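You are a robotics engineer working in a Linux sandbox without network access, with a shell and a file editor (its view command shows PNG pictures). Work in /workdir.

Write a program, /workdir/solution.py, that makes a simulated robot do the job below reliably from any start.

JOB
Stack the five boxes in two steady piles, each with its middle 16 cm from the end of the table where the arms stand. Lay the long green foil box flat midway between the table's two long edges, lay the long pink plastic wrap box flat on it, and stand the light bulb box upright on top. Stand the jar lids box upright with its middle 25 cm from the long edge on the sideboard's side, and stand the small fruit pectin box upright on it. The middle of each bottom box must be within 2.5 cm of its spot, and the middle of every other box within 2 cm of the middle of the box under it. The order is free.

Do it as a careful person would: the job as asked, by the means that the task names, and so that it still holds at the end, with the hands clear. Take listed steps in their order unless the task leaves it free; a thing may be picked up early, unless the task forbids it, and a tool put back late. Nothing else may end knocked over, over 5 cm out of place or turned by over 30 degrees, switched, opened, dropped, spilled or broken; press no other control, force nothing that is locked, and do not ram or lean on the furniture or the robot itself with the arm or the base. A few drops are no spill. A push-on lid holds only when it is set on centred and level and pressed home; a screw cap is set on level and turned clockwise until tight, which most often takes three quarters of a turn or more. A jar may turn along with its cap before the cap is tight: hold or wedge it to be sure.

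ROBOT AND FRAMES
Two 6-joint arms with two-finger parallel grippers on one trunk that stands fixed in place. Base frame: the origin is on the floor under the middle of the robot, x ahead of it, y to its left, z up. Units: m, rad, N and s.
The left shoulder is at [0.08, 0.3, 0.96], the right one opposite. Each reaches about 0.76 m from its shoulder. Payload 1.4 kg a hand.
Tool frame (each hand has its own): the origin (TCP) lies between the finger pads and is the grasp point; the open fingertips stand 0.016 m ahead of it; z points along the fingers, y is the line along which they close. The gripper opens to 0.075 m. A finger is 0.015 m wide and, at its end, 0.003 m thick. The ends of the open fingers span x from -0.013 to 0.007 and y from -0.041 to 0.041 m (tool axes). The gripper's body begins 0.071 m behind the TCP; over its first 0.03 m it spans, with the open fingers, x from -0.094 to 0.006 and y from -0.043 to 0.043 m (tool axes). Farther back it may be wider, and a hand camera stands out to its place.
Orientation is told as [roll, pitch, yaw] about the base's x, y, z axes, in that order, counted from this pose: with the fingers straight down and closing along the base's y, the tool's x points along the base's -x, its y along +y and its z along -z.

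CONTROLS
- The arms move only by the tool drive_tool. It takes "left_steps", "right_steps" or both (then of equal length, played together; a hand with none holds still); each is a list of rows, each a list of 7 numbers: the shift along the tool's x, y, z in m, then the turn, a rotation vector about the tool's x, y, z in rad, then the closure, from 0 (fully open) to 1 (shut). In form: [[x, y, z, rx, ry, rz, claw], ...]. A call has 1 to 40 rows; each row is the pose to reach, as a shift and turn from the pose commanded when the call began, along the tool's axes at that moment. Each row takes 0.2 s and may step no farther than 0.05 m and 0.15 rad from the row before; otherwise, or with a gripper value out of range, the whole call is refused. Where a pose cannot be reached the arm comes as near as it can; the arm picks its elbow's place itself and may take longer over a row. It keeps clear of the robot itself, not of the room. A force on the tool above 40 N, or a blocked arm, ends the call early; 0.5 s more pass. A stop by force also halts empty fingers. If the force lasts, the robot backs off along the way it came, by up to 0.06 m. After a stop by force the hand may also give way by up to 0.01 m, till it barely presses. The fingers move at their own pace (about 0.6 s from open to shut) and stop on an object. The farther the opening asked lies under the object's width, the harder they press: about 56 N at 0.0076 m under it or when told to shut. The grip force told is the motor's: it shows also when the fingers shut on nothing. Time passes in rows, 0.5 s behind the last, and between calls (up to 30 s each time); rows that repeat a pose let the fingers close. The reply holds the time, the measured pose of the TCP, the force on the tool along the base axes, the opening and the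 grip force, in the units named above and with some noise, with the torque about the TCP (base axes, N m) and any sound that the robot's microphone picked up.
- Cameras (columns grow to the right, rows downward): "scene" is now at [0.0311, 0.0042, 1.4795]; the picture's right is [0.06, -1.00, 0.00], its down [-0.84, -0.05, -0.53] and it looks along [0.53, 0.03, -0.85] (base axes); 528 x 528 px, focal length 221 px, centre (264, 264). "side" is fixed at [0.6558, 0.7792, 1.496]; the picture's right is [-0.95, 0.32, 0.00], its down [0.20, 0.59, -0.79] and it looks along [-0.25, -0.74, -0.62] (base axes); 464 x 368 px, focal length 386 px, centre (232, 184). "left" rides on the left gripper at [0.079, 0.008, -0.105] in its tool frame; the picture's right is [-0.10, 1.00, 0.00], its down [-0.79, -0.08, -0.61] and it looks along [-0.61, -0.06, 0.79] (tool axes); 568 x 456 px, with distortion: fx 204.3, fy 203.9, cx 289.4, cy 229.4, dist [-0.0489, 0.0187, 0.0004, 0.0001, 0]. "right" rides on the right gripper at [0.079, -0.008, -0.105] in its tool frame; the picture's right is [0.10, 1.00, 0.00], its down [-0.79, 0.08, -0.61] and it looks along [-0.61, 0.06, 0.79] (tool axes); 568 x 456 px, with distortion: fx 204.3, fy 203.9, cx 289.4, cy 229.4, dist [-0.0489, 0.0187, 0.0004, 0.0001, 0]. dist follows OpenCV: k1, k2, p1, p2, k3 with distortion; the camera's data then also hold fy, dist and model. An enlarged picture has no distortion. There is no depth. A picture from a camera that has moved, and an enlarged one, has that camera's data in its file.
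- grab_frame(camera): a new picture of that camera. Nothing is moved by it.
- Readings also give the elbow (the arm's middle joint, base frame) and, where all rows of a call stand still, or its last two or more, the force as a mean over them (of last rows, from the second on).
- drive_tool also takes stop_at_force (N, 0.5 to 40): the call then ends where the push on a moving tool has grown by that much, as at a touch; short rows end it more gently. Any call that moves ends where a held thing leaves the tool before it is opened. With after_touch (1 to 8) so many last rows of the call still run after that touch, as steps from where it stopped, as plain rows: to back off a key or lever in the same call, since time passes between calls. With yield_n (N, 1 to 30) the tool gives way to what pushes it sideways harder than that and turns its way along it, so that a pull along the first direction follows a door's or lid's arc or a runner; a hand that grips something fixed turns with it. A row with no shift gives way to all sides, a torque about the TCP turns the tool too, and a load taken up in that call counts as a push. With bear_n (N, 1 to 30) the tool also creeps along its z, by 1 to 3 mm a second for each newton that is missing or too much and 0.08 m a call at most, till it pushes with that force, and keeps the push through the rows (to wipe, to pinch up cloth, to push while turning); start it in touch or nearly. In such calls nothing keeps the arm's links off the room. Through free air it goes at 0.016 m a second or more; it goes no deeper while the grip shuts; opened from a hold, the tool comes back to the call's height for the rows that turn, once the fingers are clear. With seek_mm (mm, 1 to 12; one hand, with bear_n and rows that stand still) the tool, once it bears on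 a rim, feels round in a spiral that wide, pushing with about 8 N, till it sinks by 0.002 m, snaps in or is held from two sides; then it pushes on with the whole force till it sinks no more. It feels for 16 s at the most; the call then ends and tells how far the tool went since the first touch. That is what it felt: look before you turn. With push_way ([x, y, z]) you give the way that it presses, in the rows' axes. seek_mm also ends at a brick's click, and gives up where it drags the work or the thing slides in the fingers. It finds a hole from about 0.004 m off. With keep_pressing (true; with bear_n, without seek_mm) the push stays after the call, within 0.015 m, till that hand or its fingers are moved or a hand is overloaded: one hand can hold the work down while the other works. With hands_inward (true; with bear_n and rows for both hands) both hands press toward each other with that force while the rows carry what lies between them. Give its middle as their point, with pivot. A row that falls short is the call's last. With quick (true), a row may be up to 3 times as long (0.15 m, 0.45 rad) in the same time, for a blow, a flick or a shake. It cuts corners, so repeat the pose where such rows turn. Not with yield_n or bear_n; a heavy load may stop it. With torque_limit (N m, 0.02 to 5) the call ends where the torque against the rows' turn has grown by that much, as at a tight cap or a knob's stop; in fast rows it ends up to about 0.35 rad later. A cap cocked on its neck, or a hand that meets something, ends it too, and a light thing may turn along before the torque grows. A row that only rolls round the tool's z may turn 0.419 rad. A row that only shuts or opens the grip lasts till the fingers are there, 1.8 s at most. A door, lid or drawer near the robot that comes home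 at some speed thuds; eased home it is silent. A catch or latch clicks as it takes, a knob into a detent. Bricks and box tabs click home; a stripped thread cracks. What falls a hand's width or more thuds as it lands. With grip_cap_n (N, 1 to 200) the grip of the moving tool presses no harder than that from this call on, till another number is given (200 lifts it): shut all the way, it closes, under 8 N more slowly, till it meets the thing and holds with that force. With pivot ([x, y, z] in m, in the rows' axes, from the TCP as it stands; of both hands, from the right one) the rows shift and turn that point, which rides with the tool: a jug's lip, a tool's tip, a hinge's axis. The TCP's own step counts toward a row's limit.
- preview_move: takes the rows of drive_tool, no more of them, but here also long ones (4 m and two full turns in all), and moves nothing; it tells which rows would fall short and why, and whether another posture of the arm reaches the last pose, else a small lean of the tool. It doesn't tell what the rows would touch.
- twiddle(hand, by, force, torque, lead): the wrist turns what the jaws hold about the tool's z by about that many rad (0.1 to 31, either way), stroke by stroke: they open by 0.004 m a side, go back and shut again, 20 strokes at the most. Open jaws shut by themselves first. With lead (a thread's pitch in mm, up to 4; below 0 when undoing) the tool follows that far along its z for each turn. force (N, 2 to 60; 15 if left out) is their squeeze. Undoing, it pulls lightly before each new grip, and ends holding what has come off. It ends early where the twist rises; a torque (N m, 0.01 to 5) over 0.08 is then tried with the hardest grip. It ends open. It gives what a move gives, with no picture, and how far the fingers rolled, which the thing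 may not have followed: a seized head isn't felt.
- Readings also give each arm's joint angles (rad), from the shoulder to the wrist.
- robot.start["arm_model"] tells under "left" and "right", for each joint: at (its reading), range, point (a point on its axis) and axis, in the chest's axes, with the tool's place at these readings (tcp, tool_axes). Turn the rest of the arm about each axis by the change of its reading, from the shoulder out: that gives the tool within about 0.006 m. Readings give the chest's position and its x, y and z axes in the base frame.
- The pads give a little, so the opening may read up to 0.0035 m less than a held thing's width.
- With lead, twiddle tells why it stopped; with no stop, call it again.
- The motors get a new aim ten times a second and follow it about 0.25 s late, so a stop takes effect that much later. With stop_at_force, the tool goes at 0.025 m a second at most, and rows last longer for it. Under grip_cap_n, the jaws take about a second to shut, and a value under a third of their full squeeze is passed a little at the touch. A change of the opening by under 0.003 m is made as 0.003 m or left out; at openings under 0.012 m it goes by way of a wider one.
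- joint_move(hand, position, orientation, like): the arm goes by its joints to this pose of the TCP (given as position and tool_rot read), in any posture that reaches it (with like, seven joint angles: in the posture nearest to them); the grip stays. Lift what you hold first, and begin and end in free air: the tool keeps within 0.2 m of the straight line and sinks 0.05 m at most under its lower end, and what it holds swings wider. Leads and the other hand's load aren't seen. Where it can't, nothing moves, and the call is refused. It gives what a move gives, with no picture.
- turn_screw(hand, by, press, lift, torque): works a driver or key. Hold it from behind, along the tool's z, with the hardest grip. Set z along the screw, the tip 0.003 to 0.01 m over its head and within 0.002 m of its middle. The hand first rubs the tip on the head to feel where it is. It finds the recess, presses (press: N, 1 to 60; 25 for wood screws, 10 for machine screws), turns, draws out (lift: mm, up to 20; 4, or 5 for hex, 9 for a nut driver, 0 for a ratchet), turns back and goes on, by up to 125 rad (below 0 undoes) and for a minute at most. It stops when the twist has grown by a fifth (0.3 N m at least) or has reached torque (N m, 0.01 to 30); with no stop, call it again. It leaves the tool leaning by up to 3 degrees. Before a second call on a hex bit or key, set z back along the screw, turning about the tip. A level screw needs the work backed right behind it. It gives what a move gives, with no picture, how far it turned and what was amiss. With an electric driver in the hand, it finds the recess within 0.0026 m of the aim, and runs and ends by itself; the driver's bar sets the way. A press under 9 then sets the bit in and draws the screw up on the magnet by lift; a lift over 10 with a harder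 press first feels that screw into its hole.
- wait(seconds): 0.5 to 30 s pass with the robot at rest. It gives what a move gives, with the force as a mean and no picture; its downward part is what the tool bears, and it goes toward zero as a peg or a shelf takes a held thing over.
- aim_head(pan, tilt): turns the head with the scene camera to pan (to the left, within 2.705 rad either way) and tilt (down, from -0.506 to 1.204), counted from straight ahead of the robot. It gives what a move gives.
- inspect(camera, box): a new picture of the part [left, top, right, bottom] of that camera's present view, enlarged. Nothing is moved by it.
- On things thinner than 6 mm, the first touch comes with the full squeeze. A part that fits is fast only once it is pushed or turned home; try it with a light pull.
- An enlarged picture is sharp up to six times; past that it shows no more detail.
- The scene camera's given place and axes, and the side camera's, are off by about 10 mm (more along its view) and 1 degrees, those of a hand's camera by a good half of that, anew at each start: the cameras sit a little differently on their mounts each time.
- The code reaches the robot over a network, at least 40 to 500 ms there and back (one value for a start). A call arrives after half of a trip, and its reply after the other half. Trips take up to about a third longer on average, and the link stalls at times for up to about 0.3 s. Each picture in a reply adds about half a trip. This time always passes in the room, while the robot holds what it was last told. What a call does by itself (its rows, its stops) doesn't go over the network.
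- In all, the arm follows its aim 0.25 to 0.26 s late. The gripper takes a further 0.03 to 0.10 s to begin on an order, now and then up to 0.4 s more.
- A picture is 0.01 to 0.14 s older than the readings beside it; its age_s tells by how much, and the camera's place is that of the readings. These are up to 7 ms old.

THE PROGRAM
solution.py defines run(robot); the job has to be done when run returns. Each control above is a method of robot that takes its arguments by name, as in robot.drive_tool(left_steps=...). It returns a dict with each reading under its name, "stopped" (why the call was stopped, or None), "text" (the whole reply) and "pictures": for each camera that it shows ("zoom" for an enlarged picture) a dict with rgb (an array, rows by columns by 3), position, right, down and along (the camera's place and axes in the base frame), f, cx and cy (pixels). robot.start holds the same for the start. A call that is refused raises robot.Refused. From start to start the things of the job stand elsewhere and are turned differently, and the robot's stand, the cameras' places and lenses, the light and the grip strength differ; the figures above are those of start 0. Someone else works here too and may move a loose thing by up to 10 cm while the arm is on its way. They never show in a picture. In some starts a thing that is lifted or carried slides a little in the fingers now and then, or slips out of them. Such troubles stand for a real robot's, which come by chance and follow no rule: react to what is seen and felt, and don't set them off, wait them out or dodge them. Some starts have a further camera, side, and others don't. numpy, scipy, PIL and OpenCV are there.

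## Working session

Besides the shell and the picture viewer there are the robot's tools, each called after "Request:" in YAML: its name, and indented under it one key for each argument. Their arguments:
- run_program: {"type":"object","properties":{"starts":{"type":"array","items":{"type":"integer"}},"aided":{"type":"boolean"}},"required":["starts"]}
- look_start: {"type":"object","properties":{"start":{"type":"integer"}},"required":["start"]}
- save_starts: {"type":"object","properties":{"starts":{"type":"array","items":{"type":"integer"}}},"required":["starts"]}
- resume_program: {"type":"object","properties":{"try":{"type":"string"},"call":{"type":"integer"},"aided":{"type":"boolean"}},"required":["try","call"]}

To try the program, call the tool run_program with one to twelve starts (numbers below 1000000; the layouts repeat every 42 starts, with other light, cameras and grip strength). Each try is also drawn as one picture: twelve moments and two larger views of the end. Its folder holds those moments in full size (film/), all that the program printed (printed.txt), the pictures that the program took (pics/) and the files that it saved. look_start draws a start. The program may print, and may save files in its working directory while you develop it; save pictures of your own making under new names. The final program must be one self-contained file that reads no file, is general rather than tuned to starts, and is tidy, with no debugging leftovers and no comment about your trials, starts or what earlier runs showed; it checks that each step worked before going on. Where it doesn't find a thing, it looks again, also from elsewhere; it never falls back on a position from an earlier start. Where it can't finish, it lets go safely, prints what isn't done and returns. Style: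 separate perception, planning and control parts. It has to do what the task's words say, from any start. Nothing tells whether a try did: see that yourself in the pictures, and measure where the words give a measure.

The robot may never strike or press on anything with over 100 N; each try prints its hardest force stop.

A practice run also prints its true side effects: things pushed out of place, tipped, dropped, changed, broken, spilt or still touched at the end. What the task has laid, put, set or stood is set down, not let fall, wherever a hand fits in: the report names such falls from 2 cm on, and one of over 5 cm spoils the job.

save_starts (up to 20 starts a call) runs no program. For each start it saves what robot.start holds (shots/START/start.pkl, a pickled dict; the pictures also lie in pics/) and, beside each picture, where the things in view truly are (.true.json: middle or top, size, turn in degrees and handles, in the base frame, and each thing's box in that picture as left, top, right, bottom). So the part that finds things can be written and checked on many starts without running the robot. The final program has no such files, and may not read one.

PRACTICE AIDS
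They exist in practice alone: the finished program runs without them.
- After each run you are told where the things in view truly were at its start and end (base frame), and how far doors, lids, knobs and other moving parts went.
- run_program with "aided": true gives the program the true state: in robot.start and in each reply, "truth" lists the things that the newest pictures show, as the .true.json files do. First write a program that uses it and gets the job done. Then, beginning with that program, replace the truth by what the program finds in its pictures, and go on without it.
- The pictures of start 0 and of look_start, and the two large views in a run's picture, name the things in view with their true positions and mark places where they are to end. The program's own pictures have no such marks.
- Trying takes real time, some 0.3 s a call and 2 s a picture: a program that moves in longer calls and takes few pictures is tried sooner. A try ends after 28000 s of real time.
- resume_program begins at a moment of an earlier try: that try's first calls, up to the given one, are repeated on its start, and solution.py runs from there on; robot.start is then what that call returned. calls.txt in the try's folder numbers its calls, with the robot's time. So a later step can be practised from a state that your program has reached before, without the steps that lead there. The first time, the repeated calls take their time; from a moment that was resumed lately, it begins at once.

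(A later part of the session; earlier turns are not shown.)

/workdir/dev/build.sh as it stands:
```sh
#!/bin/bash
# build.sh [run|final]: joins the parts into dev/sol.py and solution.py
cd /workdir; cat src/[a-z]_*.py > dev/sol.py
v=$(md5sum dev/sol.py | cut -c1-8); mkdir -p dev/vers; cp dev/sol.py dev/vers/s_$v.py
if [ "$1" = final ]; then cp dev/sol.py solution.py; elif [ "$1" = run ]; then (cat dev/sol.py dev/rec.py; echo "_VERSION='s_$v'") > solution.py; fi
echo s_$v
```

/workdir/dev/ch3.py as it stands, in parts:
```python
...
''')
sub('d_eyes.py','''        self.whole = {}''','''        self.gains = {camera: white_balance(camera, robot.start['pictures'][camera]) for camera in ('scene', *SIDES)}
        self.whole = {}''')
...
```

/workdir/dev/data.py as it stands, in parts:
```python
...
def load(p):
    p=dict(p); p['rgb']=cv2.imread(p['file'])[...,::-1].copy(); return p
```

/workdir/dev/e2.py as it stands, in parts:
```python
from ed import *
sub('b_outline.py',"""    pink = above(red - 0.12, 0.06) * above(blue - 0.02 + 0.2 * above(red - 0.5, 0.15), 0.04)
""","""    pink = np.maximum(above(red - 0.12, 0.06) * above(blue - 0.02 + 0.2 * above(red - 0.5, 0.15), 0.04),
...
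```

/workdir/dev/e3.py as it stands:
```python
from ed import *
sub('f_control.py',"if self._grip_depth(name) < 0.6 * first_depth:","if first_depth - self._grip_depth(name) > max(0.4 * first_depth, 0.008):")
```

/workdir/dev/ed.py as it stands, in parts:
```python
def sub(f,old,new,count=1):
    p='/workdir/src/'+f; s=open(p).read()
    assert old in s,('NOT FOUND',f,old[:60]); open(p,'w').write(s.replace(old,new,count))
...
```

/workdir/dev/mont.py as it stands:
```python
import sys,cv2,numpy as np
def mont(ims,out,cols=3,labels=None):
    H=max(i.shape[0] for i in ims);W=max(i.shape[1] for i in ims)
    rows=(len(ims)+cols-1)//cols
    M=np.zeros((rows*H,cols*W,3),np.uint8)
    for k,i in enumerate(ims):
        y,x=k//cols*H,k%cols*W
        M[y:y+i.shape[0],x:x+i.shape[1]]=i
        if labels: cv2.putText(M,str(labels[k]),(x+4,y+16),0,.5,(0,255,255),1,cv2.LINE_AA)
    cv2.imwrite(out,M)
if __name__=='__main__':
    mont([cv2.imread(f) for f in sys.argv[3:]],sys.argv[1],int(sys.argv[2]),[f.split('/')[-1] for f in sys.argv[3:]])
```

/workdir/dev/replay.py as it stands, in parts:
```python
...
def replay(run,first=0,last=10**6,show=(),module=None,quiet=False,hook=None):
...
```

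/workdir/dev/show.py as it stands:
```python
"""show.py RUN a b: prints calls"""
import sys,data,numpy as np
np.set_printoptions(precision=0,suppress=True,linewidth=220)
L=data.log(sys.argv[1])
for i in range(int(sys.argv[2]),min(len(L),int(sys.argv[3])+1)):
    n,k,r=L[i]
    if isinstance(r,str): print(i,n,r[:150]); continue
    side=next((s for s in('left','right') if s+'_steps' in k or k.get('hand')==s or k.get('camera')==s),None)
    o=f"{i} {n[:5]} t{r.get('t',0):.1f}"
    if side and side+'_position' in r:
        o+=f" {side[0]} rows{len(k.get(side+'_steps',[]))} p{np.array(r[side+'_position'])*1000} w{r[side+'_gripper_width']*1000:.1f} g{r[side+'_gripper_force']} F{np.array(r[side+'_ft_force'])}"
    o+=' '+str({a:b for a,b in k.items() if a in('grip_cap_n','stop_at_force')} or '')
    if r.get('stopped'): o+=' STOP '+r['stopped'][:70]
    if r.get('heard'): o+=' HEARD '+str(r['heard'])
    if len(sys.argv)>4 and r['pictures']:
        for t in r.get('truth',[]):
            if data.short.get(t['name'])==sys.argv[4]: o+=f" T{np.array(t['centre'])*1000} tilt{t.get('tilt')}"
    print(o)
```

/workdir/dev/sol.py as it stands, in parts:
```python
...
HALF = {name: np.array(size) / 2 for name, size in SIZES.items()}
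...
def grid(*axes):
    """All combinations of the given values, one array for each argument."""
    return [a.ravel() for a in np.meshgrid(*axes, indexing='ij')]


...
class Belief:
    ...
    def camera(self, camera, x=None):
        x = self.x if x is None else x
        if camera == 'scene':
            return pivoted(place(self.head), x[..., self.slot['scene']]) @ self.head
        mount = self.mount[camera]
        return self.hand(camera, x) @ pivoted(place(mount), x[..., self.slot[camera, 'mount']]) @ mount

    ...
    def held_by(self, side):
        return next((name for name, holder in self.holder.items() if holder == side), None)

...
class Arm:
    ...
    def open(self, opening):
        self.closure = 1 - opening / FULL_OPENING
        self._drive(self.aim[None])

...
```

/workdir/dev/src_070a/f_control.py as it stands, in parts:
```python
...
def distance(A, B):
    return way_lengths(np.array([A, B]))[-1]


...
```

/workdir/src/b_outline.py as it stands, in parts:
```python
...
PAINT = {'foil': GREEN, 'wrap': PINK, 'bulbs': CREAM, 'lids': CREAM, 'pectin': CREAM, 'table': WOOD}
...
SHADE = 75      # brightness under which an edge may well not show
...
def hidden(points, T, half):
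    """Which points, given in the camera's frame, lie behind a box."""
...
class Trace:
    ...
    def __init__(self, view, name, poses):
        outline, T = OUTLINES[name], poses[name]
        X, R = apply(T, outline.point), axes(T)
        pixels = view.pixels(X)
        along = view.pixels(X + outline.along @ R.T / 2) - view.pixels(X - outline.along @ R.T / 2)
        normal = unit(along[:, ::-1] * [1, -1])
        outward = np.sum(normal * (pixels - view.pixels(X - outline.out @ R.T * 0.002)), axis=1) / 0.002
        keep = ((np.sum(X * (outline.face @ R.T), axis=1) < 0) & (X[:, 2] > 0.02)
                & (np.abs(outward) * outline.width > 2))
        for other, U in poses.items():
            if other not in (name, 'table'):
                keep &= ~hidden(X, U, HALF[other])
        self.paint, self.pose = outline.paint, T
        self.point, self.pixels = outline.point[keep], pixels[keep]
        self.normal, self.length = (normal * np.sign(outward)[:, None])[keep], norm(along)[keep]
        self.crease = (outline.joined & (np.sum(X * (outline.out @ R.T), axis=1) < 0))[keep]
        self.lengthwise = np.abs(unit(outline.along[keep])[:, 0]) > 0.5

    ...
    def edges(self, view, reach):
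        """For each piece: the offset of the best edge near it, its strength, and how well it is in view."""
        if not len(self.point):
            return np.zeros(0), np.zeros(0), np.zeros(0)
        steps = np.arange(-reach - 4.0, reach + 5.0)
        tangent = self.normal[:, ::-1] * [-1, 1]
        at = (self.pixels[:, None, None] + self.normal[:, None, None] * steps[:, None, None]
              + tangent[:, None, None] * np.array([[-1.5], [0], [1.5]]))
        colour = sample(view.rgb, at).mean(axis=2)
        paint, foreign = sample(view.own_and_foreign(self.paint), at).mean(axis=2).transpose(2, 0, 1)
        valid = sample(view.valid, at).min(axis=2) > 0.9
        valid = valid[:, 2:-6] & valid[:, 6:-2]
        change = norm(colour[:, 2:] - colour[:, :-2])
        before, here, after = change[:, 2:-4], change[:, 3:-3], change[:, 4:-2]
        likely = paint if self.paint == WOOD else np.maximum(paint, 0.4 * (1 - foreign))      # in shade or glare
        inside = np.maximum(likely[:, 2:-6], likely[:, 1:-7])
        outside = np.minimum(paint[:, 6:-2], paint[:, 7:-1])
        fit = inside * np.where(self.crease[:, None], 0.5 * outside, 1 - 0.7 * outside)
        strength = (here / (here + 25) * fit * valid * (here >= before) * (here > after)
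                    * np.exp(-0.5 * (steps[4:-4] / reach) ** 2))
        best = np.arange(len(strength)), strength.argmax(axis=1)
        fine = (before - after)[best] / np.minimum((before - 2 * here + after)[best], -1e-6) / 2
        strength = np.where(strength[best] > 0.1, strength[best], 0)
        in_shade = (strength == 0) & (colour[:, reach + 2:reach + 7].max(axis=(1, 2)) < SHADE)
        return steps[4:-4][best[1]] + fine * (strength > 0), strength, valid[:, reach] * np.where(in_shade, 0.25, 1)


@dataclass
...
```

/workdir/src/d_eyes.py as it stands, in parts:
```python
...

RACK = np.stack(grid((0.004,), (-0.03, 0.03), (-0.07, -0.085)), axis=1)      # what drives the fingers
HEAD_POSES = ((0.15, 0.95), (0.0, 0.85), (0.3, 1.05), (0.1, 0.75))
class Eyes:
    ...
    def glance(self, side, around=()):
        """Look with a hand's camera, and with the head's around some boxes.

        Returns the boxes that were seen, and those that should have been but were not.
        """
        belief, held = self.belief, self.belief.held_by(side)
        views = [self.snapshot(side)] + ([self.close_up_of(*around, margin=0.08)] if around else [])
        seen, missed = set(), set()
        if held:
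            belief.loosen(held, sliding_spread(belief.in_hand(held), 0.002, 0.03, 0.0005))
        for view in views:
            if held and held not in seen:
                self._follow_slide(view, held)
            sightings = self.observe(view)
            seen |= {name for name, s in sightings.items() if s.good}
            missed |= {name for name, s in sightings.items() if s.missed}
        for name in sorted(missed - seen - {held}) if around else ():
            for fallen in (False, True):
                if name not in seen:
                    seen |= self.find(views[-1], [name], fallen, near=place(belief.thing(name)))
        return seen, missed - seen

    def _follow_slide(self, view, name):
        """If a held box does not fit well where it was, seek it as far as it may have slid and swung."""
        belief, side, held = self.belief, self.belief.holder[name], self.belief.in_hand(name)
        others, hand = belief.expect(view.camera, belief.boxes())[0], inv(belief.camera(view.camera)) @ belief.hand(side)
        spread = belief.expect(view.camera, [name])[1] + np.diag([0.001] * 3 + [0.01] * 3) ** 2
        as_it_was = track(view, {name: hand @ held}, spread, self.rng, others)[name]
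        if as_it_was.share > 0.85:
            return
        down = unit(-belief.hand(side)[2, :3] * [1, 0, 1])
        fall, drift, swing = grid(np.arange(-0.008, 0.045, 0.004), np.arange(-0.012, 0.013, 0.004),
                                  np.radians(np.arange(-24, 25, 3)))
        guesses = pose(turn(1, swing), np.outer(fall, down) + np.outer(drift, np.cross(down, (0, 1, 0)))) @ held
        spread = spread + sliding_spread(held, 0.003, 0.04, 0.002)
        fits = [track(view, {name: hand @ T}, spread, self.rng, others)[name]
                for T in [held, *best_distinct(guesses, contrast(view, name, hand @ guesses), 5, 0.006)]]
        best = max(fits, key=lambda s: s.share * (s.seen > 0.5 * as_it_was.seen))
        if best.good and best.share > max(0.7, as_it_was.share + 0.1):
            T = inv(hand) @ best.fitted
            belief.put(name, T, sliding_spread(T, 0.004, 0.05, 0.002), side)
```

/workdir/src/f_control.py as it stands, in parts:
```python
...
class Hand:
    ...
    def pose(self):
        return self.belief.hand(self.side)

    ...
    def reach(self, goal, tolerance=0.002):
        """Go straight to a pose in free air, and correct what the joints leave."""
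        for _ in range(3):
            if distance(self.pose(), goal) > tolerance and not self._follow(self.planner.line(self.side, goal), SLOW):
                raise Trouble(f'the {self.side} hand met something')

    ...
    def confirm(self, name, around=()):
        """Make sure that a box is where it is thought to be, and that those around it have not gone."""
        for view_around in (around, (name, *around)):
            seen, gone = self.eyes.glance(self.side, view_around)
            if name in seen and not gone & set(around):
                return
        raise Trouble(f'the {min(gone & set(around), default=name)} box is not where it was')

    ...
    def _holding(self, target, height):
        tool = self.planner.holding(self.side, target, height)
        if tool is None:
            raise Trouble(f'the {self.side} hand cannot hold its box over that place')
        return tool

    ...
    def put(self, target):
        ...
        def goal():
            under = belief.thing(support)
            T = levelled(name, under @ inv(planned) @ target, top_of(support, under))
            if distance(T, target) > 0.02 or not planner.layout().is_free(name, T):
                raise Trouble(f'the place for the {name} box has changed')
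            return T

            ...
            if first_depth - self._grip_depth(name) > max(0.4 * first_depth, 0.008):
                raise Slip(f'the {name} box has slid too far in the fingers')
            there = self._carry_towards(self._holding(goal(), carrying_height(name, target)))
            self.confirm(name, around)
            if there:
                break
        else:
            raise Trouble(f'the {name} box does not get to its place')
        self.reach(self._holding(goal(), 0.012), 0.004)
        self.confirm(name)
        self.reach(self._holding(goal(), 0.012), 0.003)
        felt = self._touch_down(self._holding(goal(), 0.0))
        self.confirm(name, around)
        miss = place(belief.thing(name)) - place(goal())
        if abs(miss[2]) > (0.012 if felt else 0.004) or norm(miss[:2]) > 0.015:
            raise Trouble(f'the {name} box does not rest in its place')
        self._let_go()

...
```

View /workdir/v/m2.png

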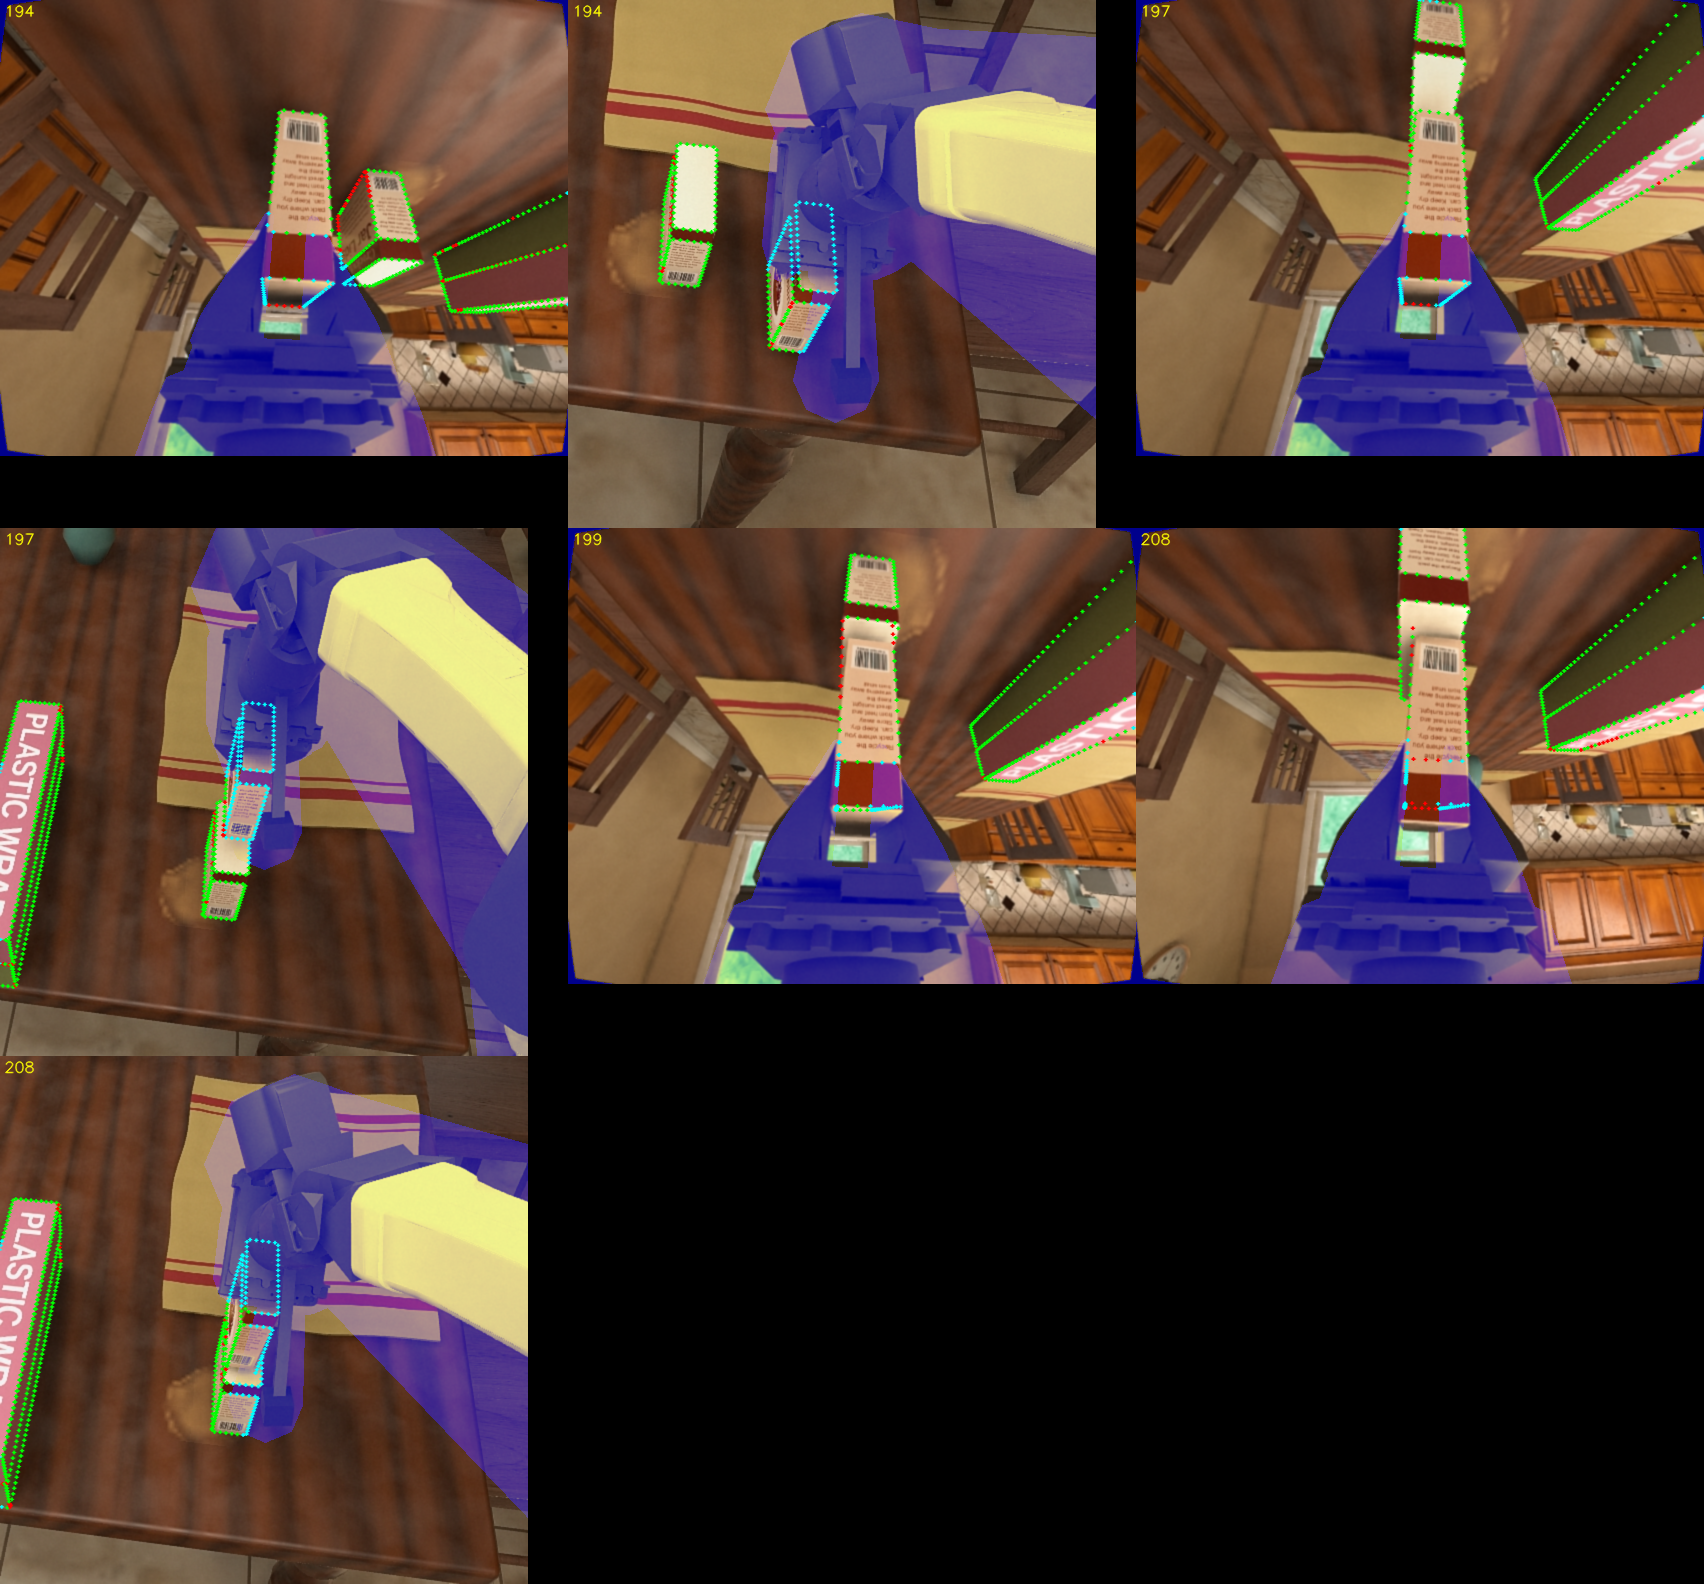

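```bash
cd /workdir/dev; export OMP_NUM_THREADS=1 OPENBLAS_NUM_THREADS=1; cat > e4.py <<'E'
from ed import *
sub('b_outline.py',"""        for other, U in poses.items():
            if other not in (name, 'table'):
                keep &= ~hidden(X, U, HALF[other])
        self.paint, self.pose = outline.paint, T
""","""        faint = np.zeros(len(X), bool)      # in front of a box of the same paint
        for other, U in poses.items():
            if other not in (name, 'table'):
                keep &= ~hidden(X, U, HALF[other])
                faint |= PAINT[other] == outline.paint and hidden(20 * X, U, HALF[other])
        self.paint, self.pose, self.faint = outline.paint, T, faint[keep]
""")
sub('b_outline.py',"""        fit = inside * np.where(self.crease[:, None], 0.5 * outside, 1 - 0.7 * outside)
""","""        fit = inside * np.select([self.crease[:, None], self.faint[:, None]], [0.5 * outside, 0.5], 1 - 0.7 * outside)
""")
sub('b_outline.py',"""        in_shade = (strength == 0) & (colour[:, reach + 2:reach + 7].max(axis=(1, 2)) < SHADE)
        return steps[4:-4][best[1]] + fine * (strength > 0), strength, valid[:, reach] * np.where(in_shade, 0.25, 1)
""","""        in_shade = (strength == 0) & (colour[:, reach + 2:reach + 7].max(axis=(1, 2)) < SHADE)
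        in_view = valid[:, reach] * np.where(in_shade | self.faint, 0.25, 1)
        return steps[4:-4][best[1]] + fine * (strength > 0), strength, in_view
""")
sub('d_eyes.py',"""        for view in views:
            if held and held not in seen:
                self._follow_slide(view, held)
            sightings""","""            for view in views:
                self._follow_slide(view, held)
        for view in views:
            sightings""")
sub('d_eyes.py',"""grid(np.arange(-0.008, 0.045, 0.004), np.arange(-0.012, 0.013, 0.004),""","""grid(np.arange(-0.016, 0.045, 0.004), np.arange(-0.016, 0.017, 0.004),""")
sub('f_control.py',"""        self.reach(self._holding(goal(), 0.012), 0.004)
        self.confirm(name)
        self.reach(self._holding(goal(), 0.012), 0.003)
""","""        for view_around in ((), around, around):
            self.reach(self._holding(goal(), 0.012), 0.004)
            self.confirm(name, view_around)
            if distance(self.pose(), self._holding(goal(), 0.012)) < 0.012:
                break
        self.reach(self._holding(goal(), 0.012), 0.003)
""")
E
python3 e4.py; ./build.sh; (python3 replay.py 014_start28 30 74 -m sol > ../v/f1.txt 2>&1 & python3 replay.py 014_start31 180 220 -m sol > ../v/f2.txt 2>&1; wait); cat ../v/f1.txt ../v/f2.txt | cut -c1-200; cat slides.py
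```

```text
s_c8d47d3f
31 r f281/82 p349/99 l232/98 w197/94
33 r f447/89 p60/100 l441/100 b418/91 w330/73
35 r f284/92 p448/59 l455/100 w178/82
38 s t1211/82 f259/100 p216/100 l230/98 b331/98 w262/91
== 38 foil left tilt 10 off 0 open 75 cost 0.2 from [479.  21. 785.] to [462. 110. 785.]
42 l f542/100 p94/100 l394/100 w477/100
45 l f571/100 l218/100 w407/82
45 s f232/100 p347/100 l190/100 w129/100
47 feel miss [-0. -1.  2.] 0.3deg F [-0. -0.  2.]
48 l f433/99 l86/100 w285/51[ 2. 10.  0.]t0/0
53 l l122/100 w412/100 f*310/99[ 4.  9. -1.]t0/0
53 s p359/100 l198/100 w109/100 f*209/100[ 5.  9. -1.]t0/0
56 l w400/97 f*361/97[-12.   9.  -1.]t0/1
56 s b81/28[1. 9. 1.]t1/0 w297/93 f*265/11[-12.   9.  -1.]t0/1
DIVERGED 59 grab_frame drive_tool
180 s b173/100 f446/71 w874/98
181 s p887/98 l900/98
== 181 pectin right tilt 25 off 0 open 58 cost 1.1 from [ 452. -158.  808.] to [524. -67. 898.]
184 r p306/100 f209/92 w358/89 l257/56
187 r p367/100 f193/99 w321/87 l249/69
187 s p324/100 l609/87
188 feel miss [0. 0. 0.] 0.2deg F [-4. -2.  0.]
189 r p489/71 f147/93 w219/98 l250/36[14. 12. -2.]t1/0
194 r f160/95 w278/99 l424/78 p*352/89[14. 10. -1.]t1/0
194 s l591/84 p*166/100[14. 10. -1.]t1/0
197 r f257/91 w417/95 l362/97 p*279/89[14. 12. -1.]t1/1
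197 s f262/81 w383/96 l401/82
199 r f259/91 w386/90 l357/96 p*249/87[14. 11. -2.]t0/1
200 feel miss [-3.  0. 22.] 11.2deg F [ 4.  2. -0.] gap 18.3
DIVERGED 201 drive_tool grab_frame
import sys,glob,os,data
from sol import *
np.set_printoptions(precision=0,suppress=True,linewidth=200)
for run in sorted(glob.glob('../runs/'+sys.argv[1]+'*')):
    L=data.log(os.path.basename(run)); tool={}; held=None; tr={}; out=[]; t=0
    for i,(n,kw,r) in enumerate(L):
        if isinstance(r,str): continue
        if 't' in r: tool={h:tool_pose(r[h+'_position'],r[h+'_tool_rot']) for h in SIDES}; t=r['t']; last=r
        if r['pictures']: tr.update({data.short[x['name']]:x for x in r.get('truth',[]) if x['name'] in data.short and 'centre' in x})
        if n=='drive_tool':
            h='left' if 'left_steps' in kw else 'right'
            if 'grip_cap_n' in kw:
                name=min(tr,key=lambda k:norm(np.array(tr[k]['centre'])-place(tool[h]))); held=(h,name); ref=apply(inv(tool[h]),np.array([tr[name]['centre']]))[0]; t0=t
            elif held and held[0]==h and kw[h+'_steps'][-1][6]<1: held=None
        elif held and r['pictures'] and any(data.short.get(x['name'])==held[1] for x in r['truth']):
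            h,name=held; p=apply(inv(tool[h]),np.array([tr[name]['centre']]))[0]
            if norm(p-ref)>.005: out.append(f"{name}@{i} t+{t-t0:.0f} {axes(tool[h])@(p-ref)*1000} tilt{tr[name]['tilt']} h{(tr[name]['foot_top_z'][0]-.76)*1000:.0f} F{last[h+'_gripper_force']}")
            ref=p
    if out: print(run[8:],' | '.join(out))
```

```bash
cd /workdir/dev; export OMP_NUM_THREADS=1 OPENBLAS_NUM_THREADS=1; python3 slides.py 014; python3 show.py 014_start28 44 68 foil; python3 replay.py 014_start28 50 57 -m sol -i 53,56
```

```text
014_start27 lids@156 t+3 [ -1.  -1. -20.] tilt2 h4 F21.6 | lids@188 t+10 [ 2.  3. -9.] tilt5 h7 F20.3 | pectin@219 t+2 [  3.   1. -21.] tilt2 h1 F15.6
014_start28 lids@125 t+12 [-24.  -5. -16.] tilt4 h0 F18.7 | lids@126 t+12 [5. 2. 4.] tilt3 h5 F18.7 | lids@130 t+20 [17.  7. 11.] tilt1 h11 F19.0
014_start32 lids@157 t+10 [-1. -5. -2.] tilt0 h28 F19.5 | bulbs@231 t+10 [-1.  5.  1.] tilt1 h21 F7.5
014_start35 foil@56 t+7 [ 5. -5. -4.] tilt2 h7 F34.2 | lids@124 t+9 [ 5. -0. -0.] tilt1 h23 F20.0
014_start36 wrap@105 t+31 [-2. -6. -2.] tilt1 h27 F32.8 | lids@208 t+10 [ 1. -6. -6.] tilt1 h13 F19.6 | bulbs@282 t+10 [ 6.  3. -7.] tilt2 h14 F7.6 | bulbs@285 t+15 [  0.   2. -12.] tilt3 h123 F7.9
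014_start37 lids@125 t+11 [-3. -5.  0.] tilt1 h17 F19.9 | bulbs@196 t+11 [-2.  4. -3.] tilt1 h29 F7.8
014_start45 foil@89 t+8 [ 4. -6. -1.] tilt1 h29 F34.7 | lids@155 t+11 [-2. -5. -1.] tilt0 h17 F17.4
014_start59 wrap@85 t+11 [ 6. -7.  3.] tilt1 h19 F33.0 | foil@118 t+8 [ -2. -15.  -5.] tilt4 h0 F30.2 | wrap@152 t+9 [ 1. 10. -2.] tilt1 h93 F33.8 | pectin@217 t+8 [ 1. -2. -5.] tilt3 h22 F14.6 | bulbs@259 t+12 [  3.  -2. -11.] tilt0 h27 F10.7 | bulbs@262 t+19 [ 1.  7. -3.] tilt0 h144 F10.2
014_start61 foil@90 t+7 [-2. -4.  4.] tilt1 h21 F30.6 | bulbs@229 t+11 [ 5.  5. -0.] tilt0 h25 F11.2
014_start64 wrap@56 t+7 [5. 1. 1.] tilt1 h21 F33.5 | lids@156 t+16 [ 3. -5. -4.] tilt1 h23 F17.1 | bulbs@241 t+12 [-7. -6. 16.] tilt2 h24 F8.2
44 grab_ t0.0  T[475.  11. 785.] tilt0
45 inspe t0.0  T[475.  11. 785.] tilt0
46 drive t90.1 l rows4 p[467.  13. 843.] w75.0 g0.1 F[-7.  6. -1.] 
47 drive t93.3 l rows11 p[475.  12. 792.] w75.0 g0.1 F[-0. -0.  2.] {'stop_at_force': 18}
48 grab_ t0.0  T[475.  11. 785.] tilt0
49 drive t96.8 l rows3 p[476.  13. 790.] w49.6 g8.9 F[-4.  3.  2.] {'grip_cap_n': 7}
50 drive t98.1 l rows3 p[476.  13. 790.] w48.8 g32.8 F[ 1. -1.  2.] {'grip_cap_n': 35}
51 drive t100.7 l rows10 p[476.  12. 813.] w48.8 g32.7 F[-6.  4. -4.] 
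52 grab_ t0.0  T[475.  12. 807.] tilt0
53 inspe t0.0  T[475.  12. 807.] tilt0
54 drive t105.0 l rows8 p[470. 100. 814.] w48.8 g32.9 F[ 6. -4. -2.] 
55 grab_ t0.0  T[469.  99. 808.] tilt1
56 inspe t0.0  T[469.  99. 808.] tilt1
57 drive t107.8 l rows6 p[472. 103. 807.] w48.8 g32.9 F[-2.  1.  0.] 
58 drive t109.3 l rows4 p[471. 102. 802.] w48.8 g32.7 F[ 4. -1. -1.] 
59 grab_ t0.0  T[472. 102. 797.] tilt1
60 drive t111.5 l rows5 p[475. 102. 792.] w48.8 g32.8 F[ 0. -1.  2.] {'stop_at_force': 18}
61 drive t112.6 l rows2 p[475. 102. 789.] w48.8 g32.6 F[-1.  0.  3.] 
62 drive t113.7 l rows2 p[475. 102. 789.] w48.8 g33.1 F[ 3. -2.  5.] 
63 grab_ t0.0  T[474. 101. 785.] tilt0
64 inspe t0.0  T[474. 101. 785.] tilt0
65 drive t115.9 l rows2 p[475. 102. 789.] w48.8 g32.4 F[-6.  2.  2.] 
66 drive t116.9 l rows1 p[475. 102. 789.] w69.9 g0.1 F[-2.  0. -0.] 
67 grab_ t0.0  T[474. 101. 785.] tilt0
68 drive t120.5 l rows11 p[467. 103. 838.] w69.9 g0.0 F[-0.  1. -2.] 
53 l l122/100 w412/100 f*310/99[ 4.  9. -1.]t0/0
53 s p359/100 l198/100 w109/100 f*209/100[ 5.  9. -1.]t0/0
56 l w400/97 f*361/97[-12.   9.  -1.]t0/1
56 s b81/28[1. 9. 1.]t1/0 w297/93 f*265/11[-12.   9.  -1.]t0/1
```

View /workdir/v/m.png

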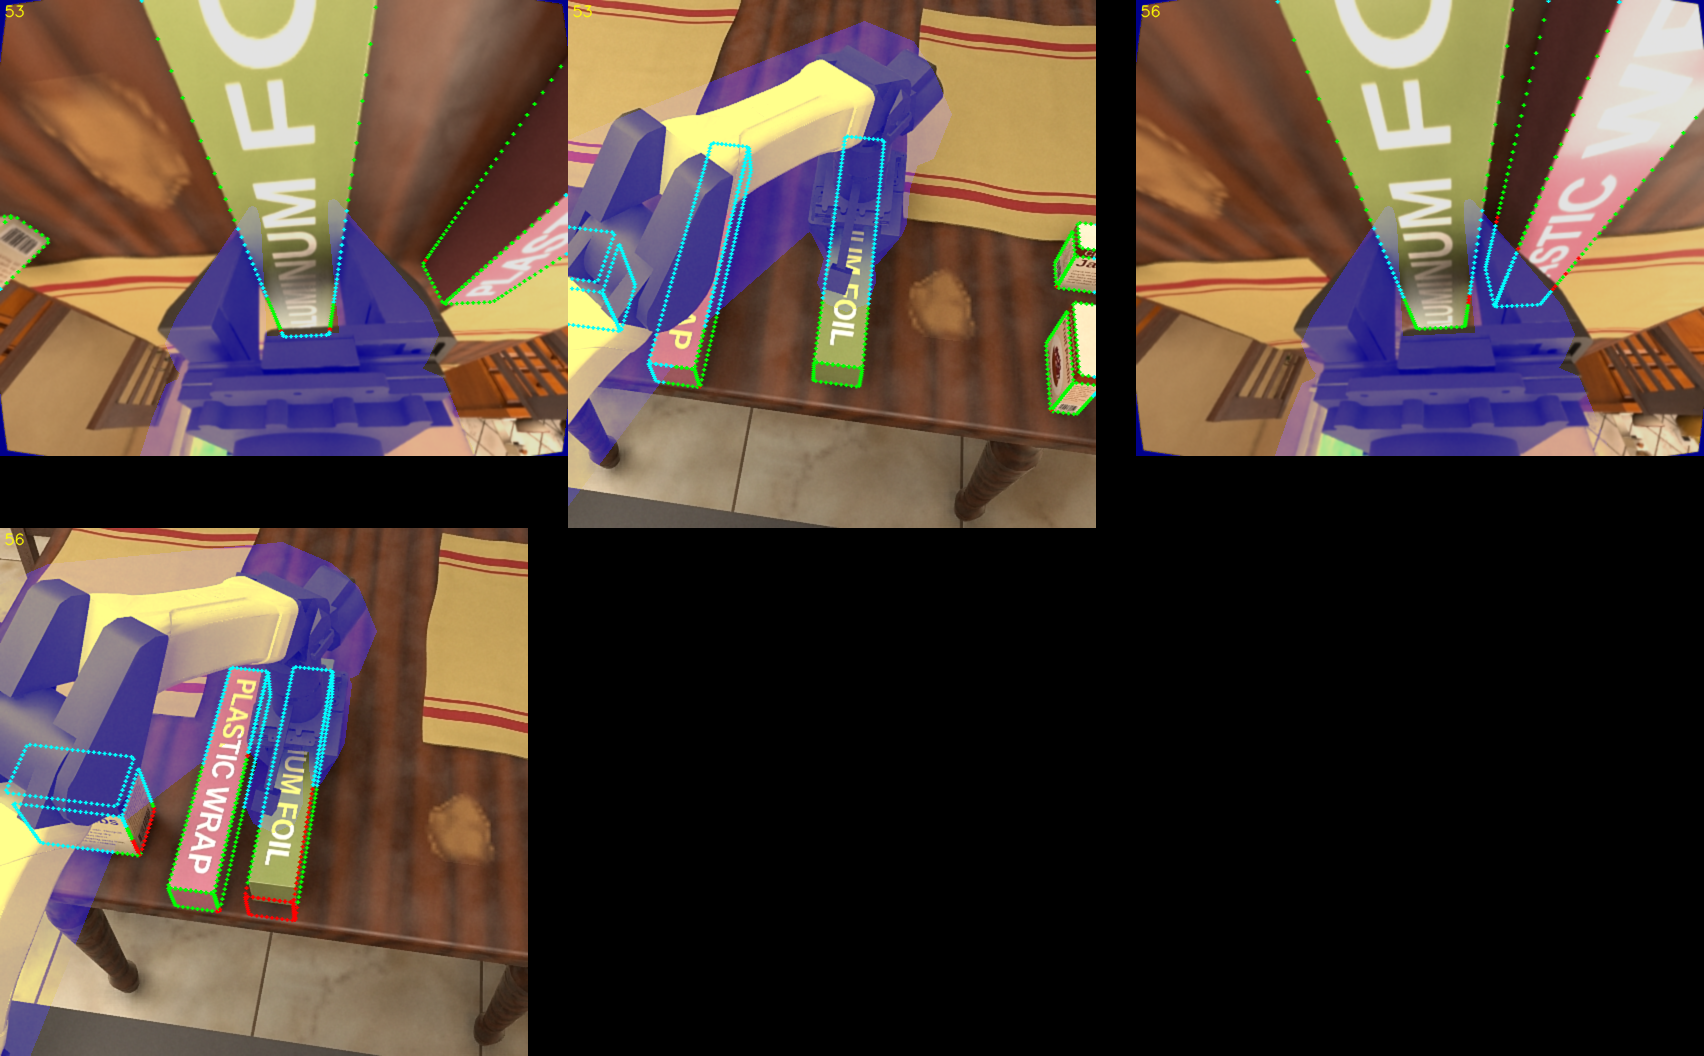

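```bash
cd /workdir/dev; export OMP_NUM_THREADS=1 OPENBLAS_NUM_THREADS=1; cat > mk.py <<'E'
"""mk.py out RUN...: mask against the rack, in the first picture with a long box held"""
import sys,io,contextlib,numpy as np,cv2,replay,pickle
ims=[]
for run in sys.argv[2:]:
    def hook(S,R,e,view,sg):
        if view.camera!='scene' and e.belief.held_by(view.camera):
            im=np.clip(view.rgb[...,::-1]*1.6,0,255).astype(np.uint8)[180:380,190:390]; im=cv2.resize(im,None,fx=2,fy=2,interpolation=cv2.INTER_CUBIC)
            m=cv2.resize(view.valid[180:380,190:390],None,fx=2,fy=2)<.5
            cs,_=cv2.findContours(m.astype(np.uint8),cv2.RETR_LIST,cv2.CHAIN_APPROX_NONE); cv2.drawContours(im,cs,-1,(255,255,0),1)
            b=e.belief; ims.append((im,run[4:]+' '+view.camera[0]+str((b.x[b.slot[view.camera,'mount']][:3]*1000).round()))); raise replay.End
    with contextlib.redirect_stdout(io.StringIO()): replay.replay(run,quiet=True,hook=hook)
pickle.dump(ims,open(sys.argv[1],'wb'))
E
R=($(ls ../runs | grep -E '^014')); (python3 mk.py ../v/a.pkl ${R[@]:0:6} & python3 mk.py ../v/b.pkl ${R[@]:6}; wait); python3 -c "
import pickle;from mont import mont
x=pickle.load(open('../v/a.pkl','rb'))+pickle.load(open('../v/b.pkl','rb')); mont([a for a,b in x],'../v/m.png',4,[b for a,b in x])"
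```

```text
(no output)
```

View /workdir/v/m.png

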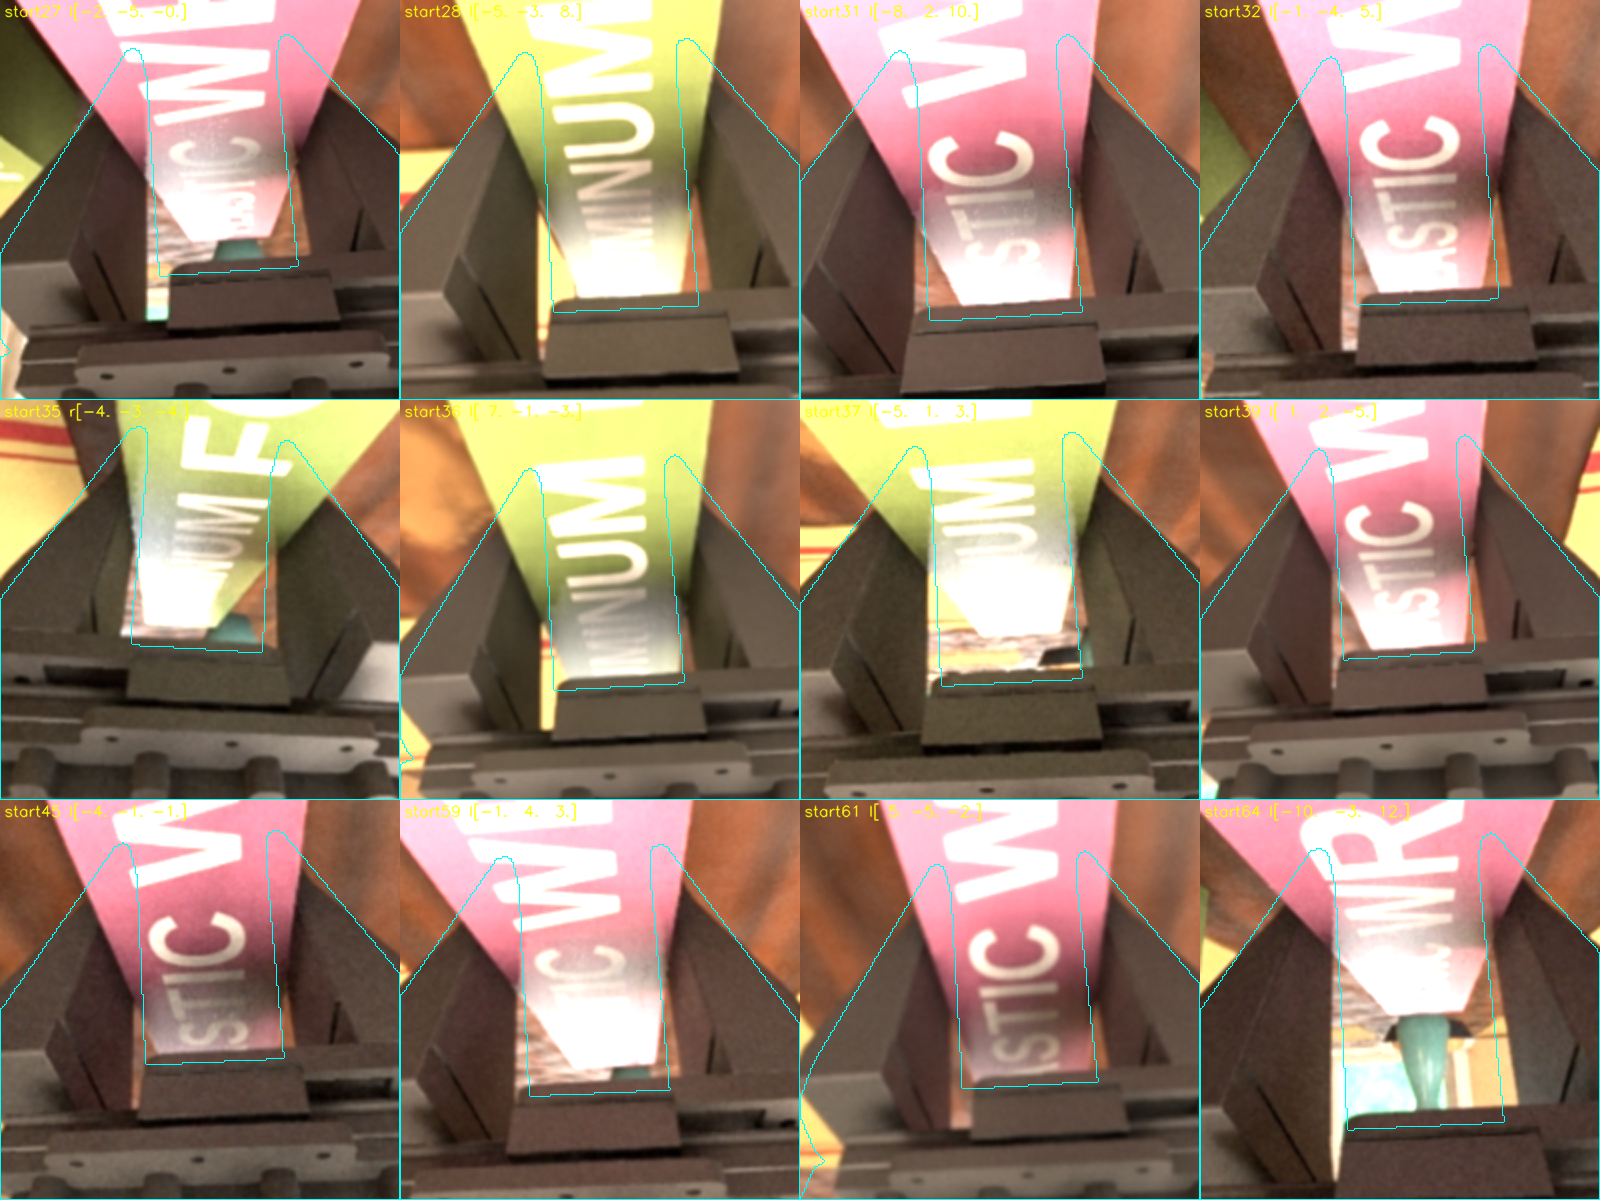

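```bash
cd /workdir/dev; export OMP_NUM_THREADS=1 OPENBLAS_NUM_THREADS=1; sed -i 's/(-0.03, 0.03), (-0.07, -0.085))/(-0.03, 0.03), (-0.065, -0.085))/' ../src/d_eyes.py; ./build.sh; (python3 replay.py 014_start64 215 275 > ../v/f1.txt 2>&1 & python3 replay.py 014_start28 110 140 > ../v/f2.txt 2>&1; wait); cat ../v/f1.txt | cut -c1-200; python3 show.py 014_start64 222 256 bulbs; cat ../v/f2.txt | cut -c1-200;
```

```text
s_e5f65d16
215 l b502/92
219 l b556/69
219 s 
Planning anew: the left hand has no way to where it should go.
222 s t1176/83 b315/87 f144/81 w272/92 l180/95 p210/91
223 s f463/63 w886/98
224 s b1364/100
== 224 bulbs left tilt 61 off 0 open 75 cost 11.1 from [613. 510. 816.] to [496. 357. 818.]
227 l b412/86
231 l b569/79
231 s 
232 feel miss [0. 0. 5.] 0.4deg F [-4. -1. -0.]
233 l b312/74
239 l b*324/93[ 7. 11. -2.]t1/0
239 s b*131/96[ 8.  9. -2.]t0/0
242 l f146/100 w342/100 p71/94 b*324/100[ 6. 12. -3.]t1/2
242 s f58/100 w226/100 b*551/100[ 7. 10. -3.]t2/2
244 l f177/100 w296/100 p47/16[ 5.  8. -1.]t0/0 b*324/100[ 8.  9. -4.]t0/0
245 feel miss [1. 0. 3.] 0.5deg F [-0.  0.  0.] gap -1.2
249 l f175/100 w344/100 b*324/100[ 8. 10. -3.]t1/0
249 s f72/96 w250/100 b*475/100[ 8. 10. -2.]t1/0
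252 l f177/100 w347/100 b312/100
256 s t1207/82 f143/76 w272/90 l180/89 p210/88 b328/100
257 s f463/63 w886/94 b478/100
== 257 bulbs left tilt 35 off 0 open 75 cost 2.0 from [502. 361. 815.] to [564. 156. 917.]
260 l f319/98 w463/68 l166/100 p163/79 b560/100
263 l f280/100 w426/90 l100/100 p95/100 b683/100
263 s f65/96 w253/92 b681/99
264 feel miss [-0.  0.  2.] 0.3deg F [-4. -0.  0.]
265 l f193/100 w329/99 b581/19[ 8.  9. -1.]t1/0
267 l f193/100 w329/99 b583/18[ 8.  9. -1.]t1/0
267 s f65/100 w253/100 b385/100
272 l f200/100 w341/99 b*536/39[ 6.  9. -2.]t1/0
272 s f63/100 w229/100 b*390/100[ 7.  9. -2.]t1/0
275 l f102/98 w315/99 b*537/38[ 6.  9. -1.]t1/0
275 s f305/91 w591/96 b*232/97[ 6.  9. -1.]t1/0
222 inspe t0.0  T[604. 501. 817.] tilt0
223 inspe t0.0  T[604. 501. 817.] tilt0
224 inspe t0.0  T[604. 501. 817.] tilt0
225 drive t415.4 l rows1 p[ 198.  516. 1036.] w74.8 g0.1 F[-1. -2. -4.] 
226 drive t421.2 l rows25 p[602. 409. 920.] w74.8 g0.1 F[1. 1. 1.] 
227 grab_ t0.0  T[604. 501. 817.] tilt0
228 drive t423.5 l rows6 p[606. 424. 900.] w74.8 g0.0 F[-1. -1.  0.] 
229 drive t425.2 l rows5 p[608. 426. 904.] w74.8 g0.0 F[-8.  0. -2.] 
230 grab_ t0.0  T[604. 501. 817.] tilt0
231 inspe t0.0  T[604. 501. 817.] tilt0
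232 drive t430.9 l rows16 p[619. 495. 867.] w74.8 g0.1 F[-4. -1. -0.] {'stop_at_force': 18}
233 grab_ t0.0  T[604. 501. 817.] tilt0
234 drive t434.0 l rows3 p[620. 496. 865.] w64.8 g8.0 F[-3. -1.  1.] {'grip_cap_n': 7}
235 drive t435.3 l rows3 p[620. 496. 865.] w64.8 g8.0 F[-3.  0.  0.] {'grip_cap_n': 12}
236 drive t437.9 l rows9 p[606. 491. 883.] w64.3 g9.2 F[-1.  1. -3.] 
237 drive t439.1 l rows3 p[609. 492. 892.] w64.3 g9.7 F[-1.  1. -1.] 
238 grab_ t0.0  T[597. 500. 844.] tilt0
239 inspe t0.0  T[597. 500. 844.] tilt0
240 drive t446.8 l rows26 p[495. 344. 878.] w64.1 g8.2 F[ 6.  0. -3.] 
241 grab_ t0.0  T[491. 345. 844.] tilt2
242 inspe t0.0  T[491. 345. 844.] tilt2
243 drive t450.0 l rows6 p[493. 346. 865.] w64.1 g8.7 F[ 2.  1. -0.] 
244 grab_ t0.0  T[487. 350. 831.] tilt0
245 drive t452.5 l rows5 p[493. 346. 851.] w64.0 g8.0 F[-0.  0.  0.] {'stop_at_force': 18}
246 drive t454.1 l rows2 p[497. 347. 851.] w63.5 g9.0 F[0. 0. 3.] 
247 drive t455.3 l rows2 p[500. 348. 850.] w63.4 g8.5 F[-4. -1.  4.] 
248 grab_ t0.0  T[494. 351. 817.] tilt0
249 inspe t0.0  T[494. 351. 817.] tilt0
250 drive t457.9 l rows2 p[501. 348. 850.] w63.4 g8.2 F[ 0.  1. -1.] 
251 drive t459.0 l rows1 p[501. 348. 850.] w75.0 g0.0 F[-0.  0.  0.] 
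252 grab_ t0.0  T[494. 351. 817.] tilt0
253 drive t463.2 l rows14 p[435. 364. 886.] w75.0 g0.1 F[ 3. -1. -1.] 
254 drive t468.6 l rows23 p[ 200.  520. 1040.] w75.0 g0.2 F[-2. -4. -3.] 
255 joint t469.5 l rows0 p[ 200.  520. 1040.] w75.0 g0.2 F[-1. -2. -1.] 
256 inspe t0.0  T[494. 351. 817.] tilt0
111 r p437/65 l374/90 f79/82 w88/89
114 r p409/63 l430/82 f74/86
114 s p631/100 l418/100
115 feel miss [0. 0. 2.] 0.1deg F [ 1. -2.  2.]
116 r p580/45[ 6.  9. -0.]t0/0 l506/51[ 6. 11. -0.]t1/0
118 r p585/72 l522/57
118 s p631/100 l183/100
123 r p640/61 l*332/99[ 6. 10. -0.]t0/1
123 s p610/100 l*244/100[ 7. 10. -0.]t0/1
126 r p343/13[ 6.  9. -0.]t0/0 f251/3[ 3. 10. -1.]t0/0 w208/6[ 3. 10. -1.]t1/0 l*344/97[18. 14.  7.]t1/3
126 s p631/100 f162/55[ 3. 10. -1.]t0/0 w191/82 l*140/75[17. 12.  7.]t1/3
126 find scene ['foil'] (False,) ['near'] -> {}
126 find scene ['foil'] (True,) ['near'] -> {}
130 r p232/100 f244/100 w321/100 l*356/100[ 5.  8. -2.]t0/1
133 feel miss [0. 1. 6.] 0.7deg F [0. 1. 2.] gap 2.0
137 r p231/100 f241/93 w271/95 l*346/100[ 6.  9. -1.]t0/1
137 s p634/100 f166/54[ 3. 10. -1.]t0/0 w196/82 l*131/100[ 6.  9. -1.]t0/1
140 r p231/100 f210/63 w306/100 l485/92
```

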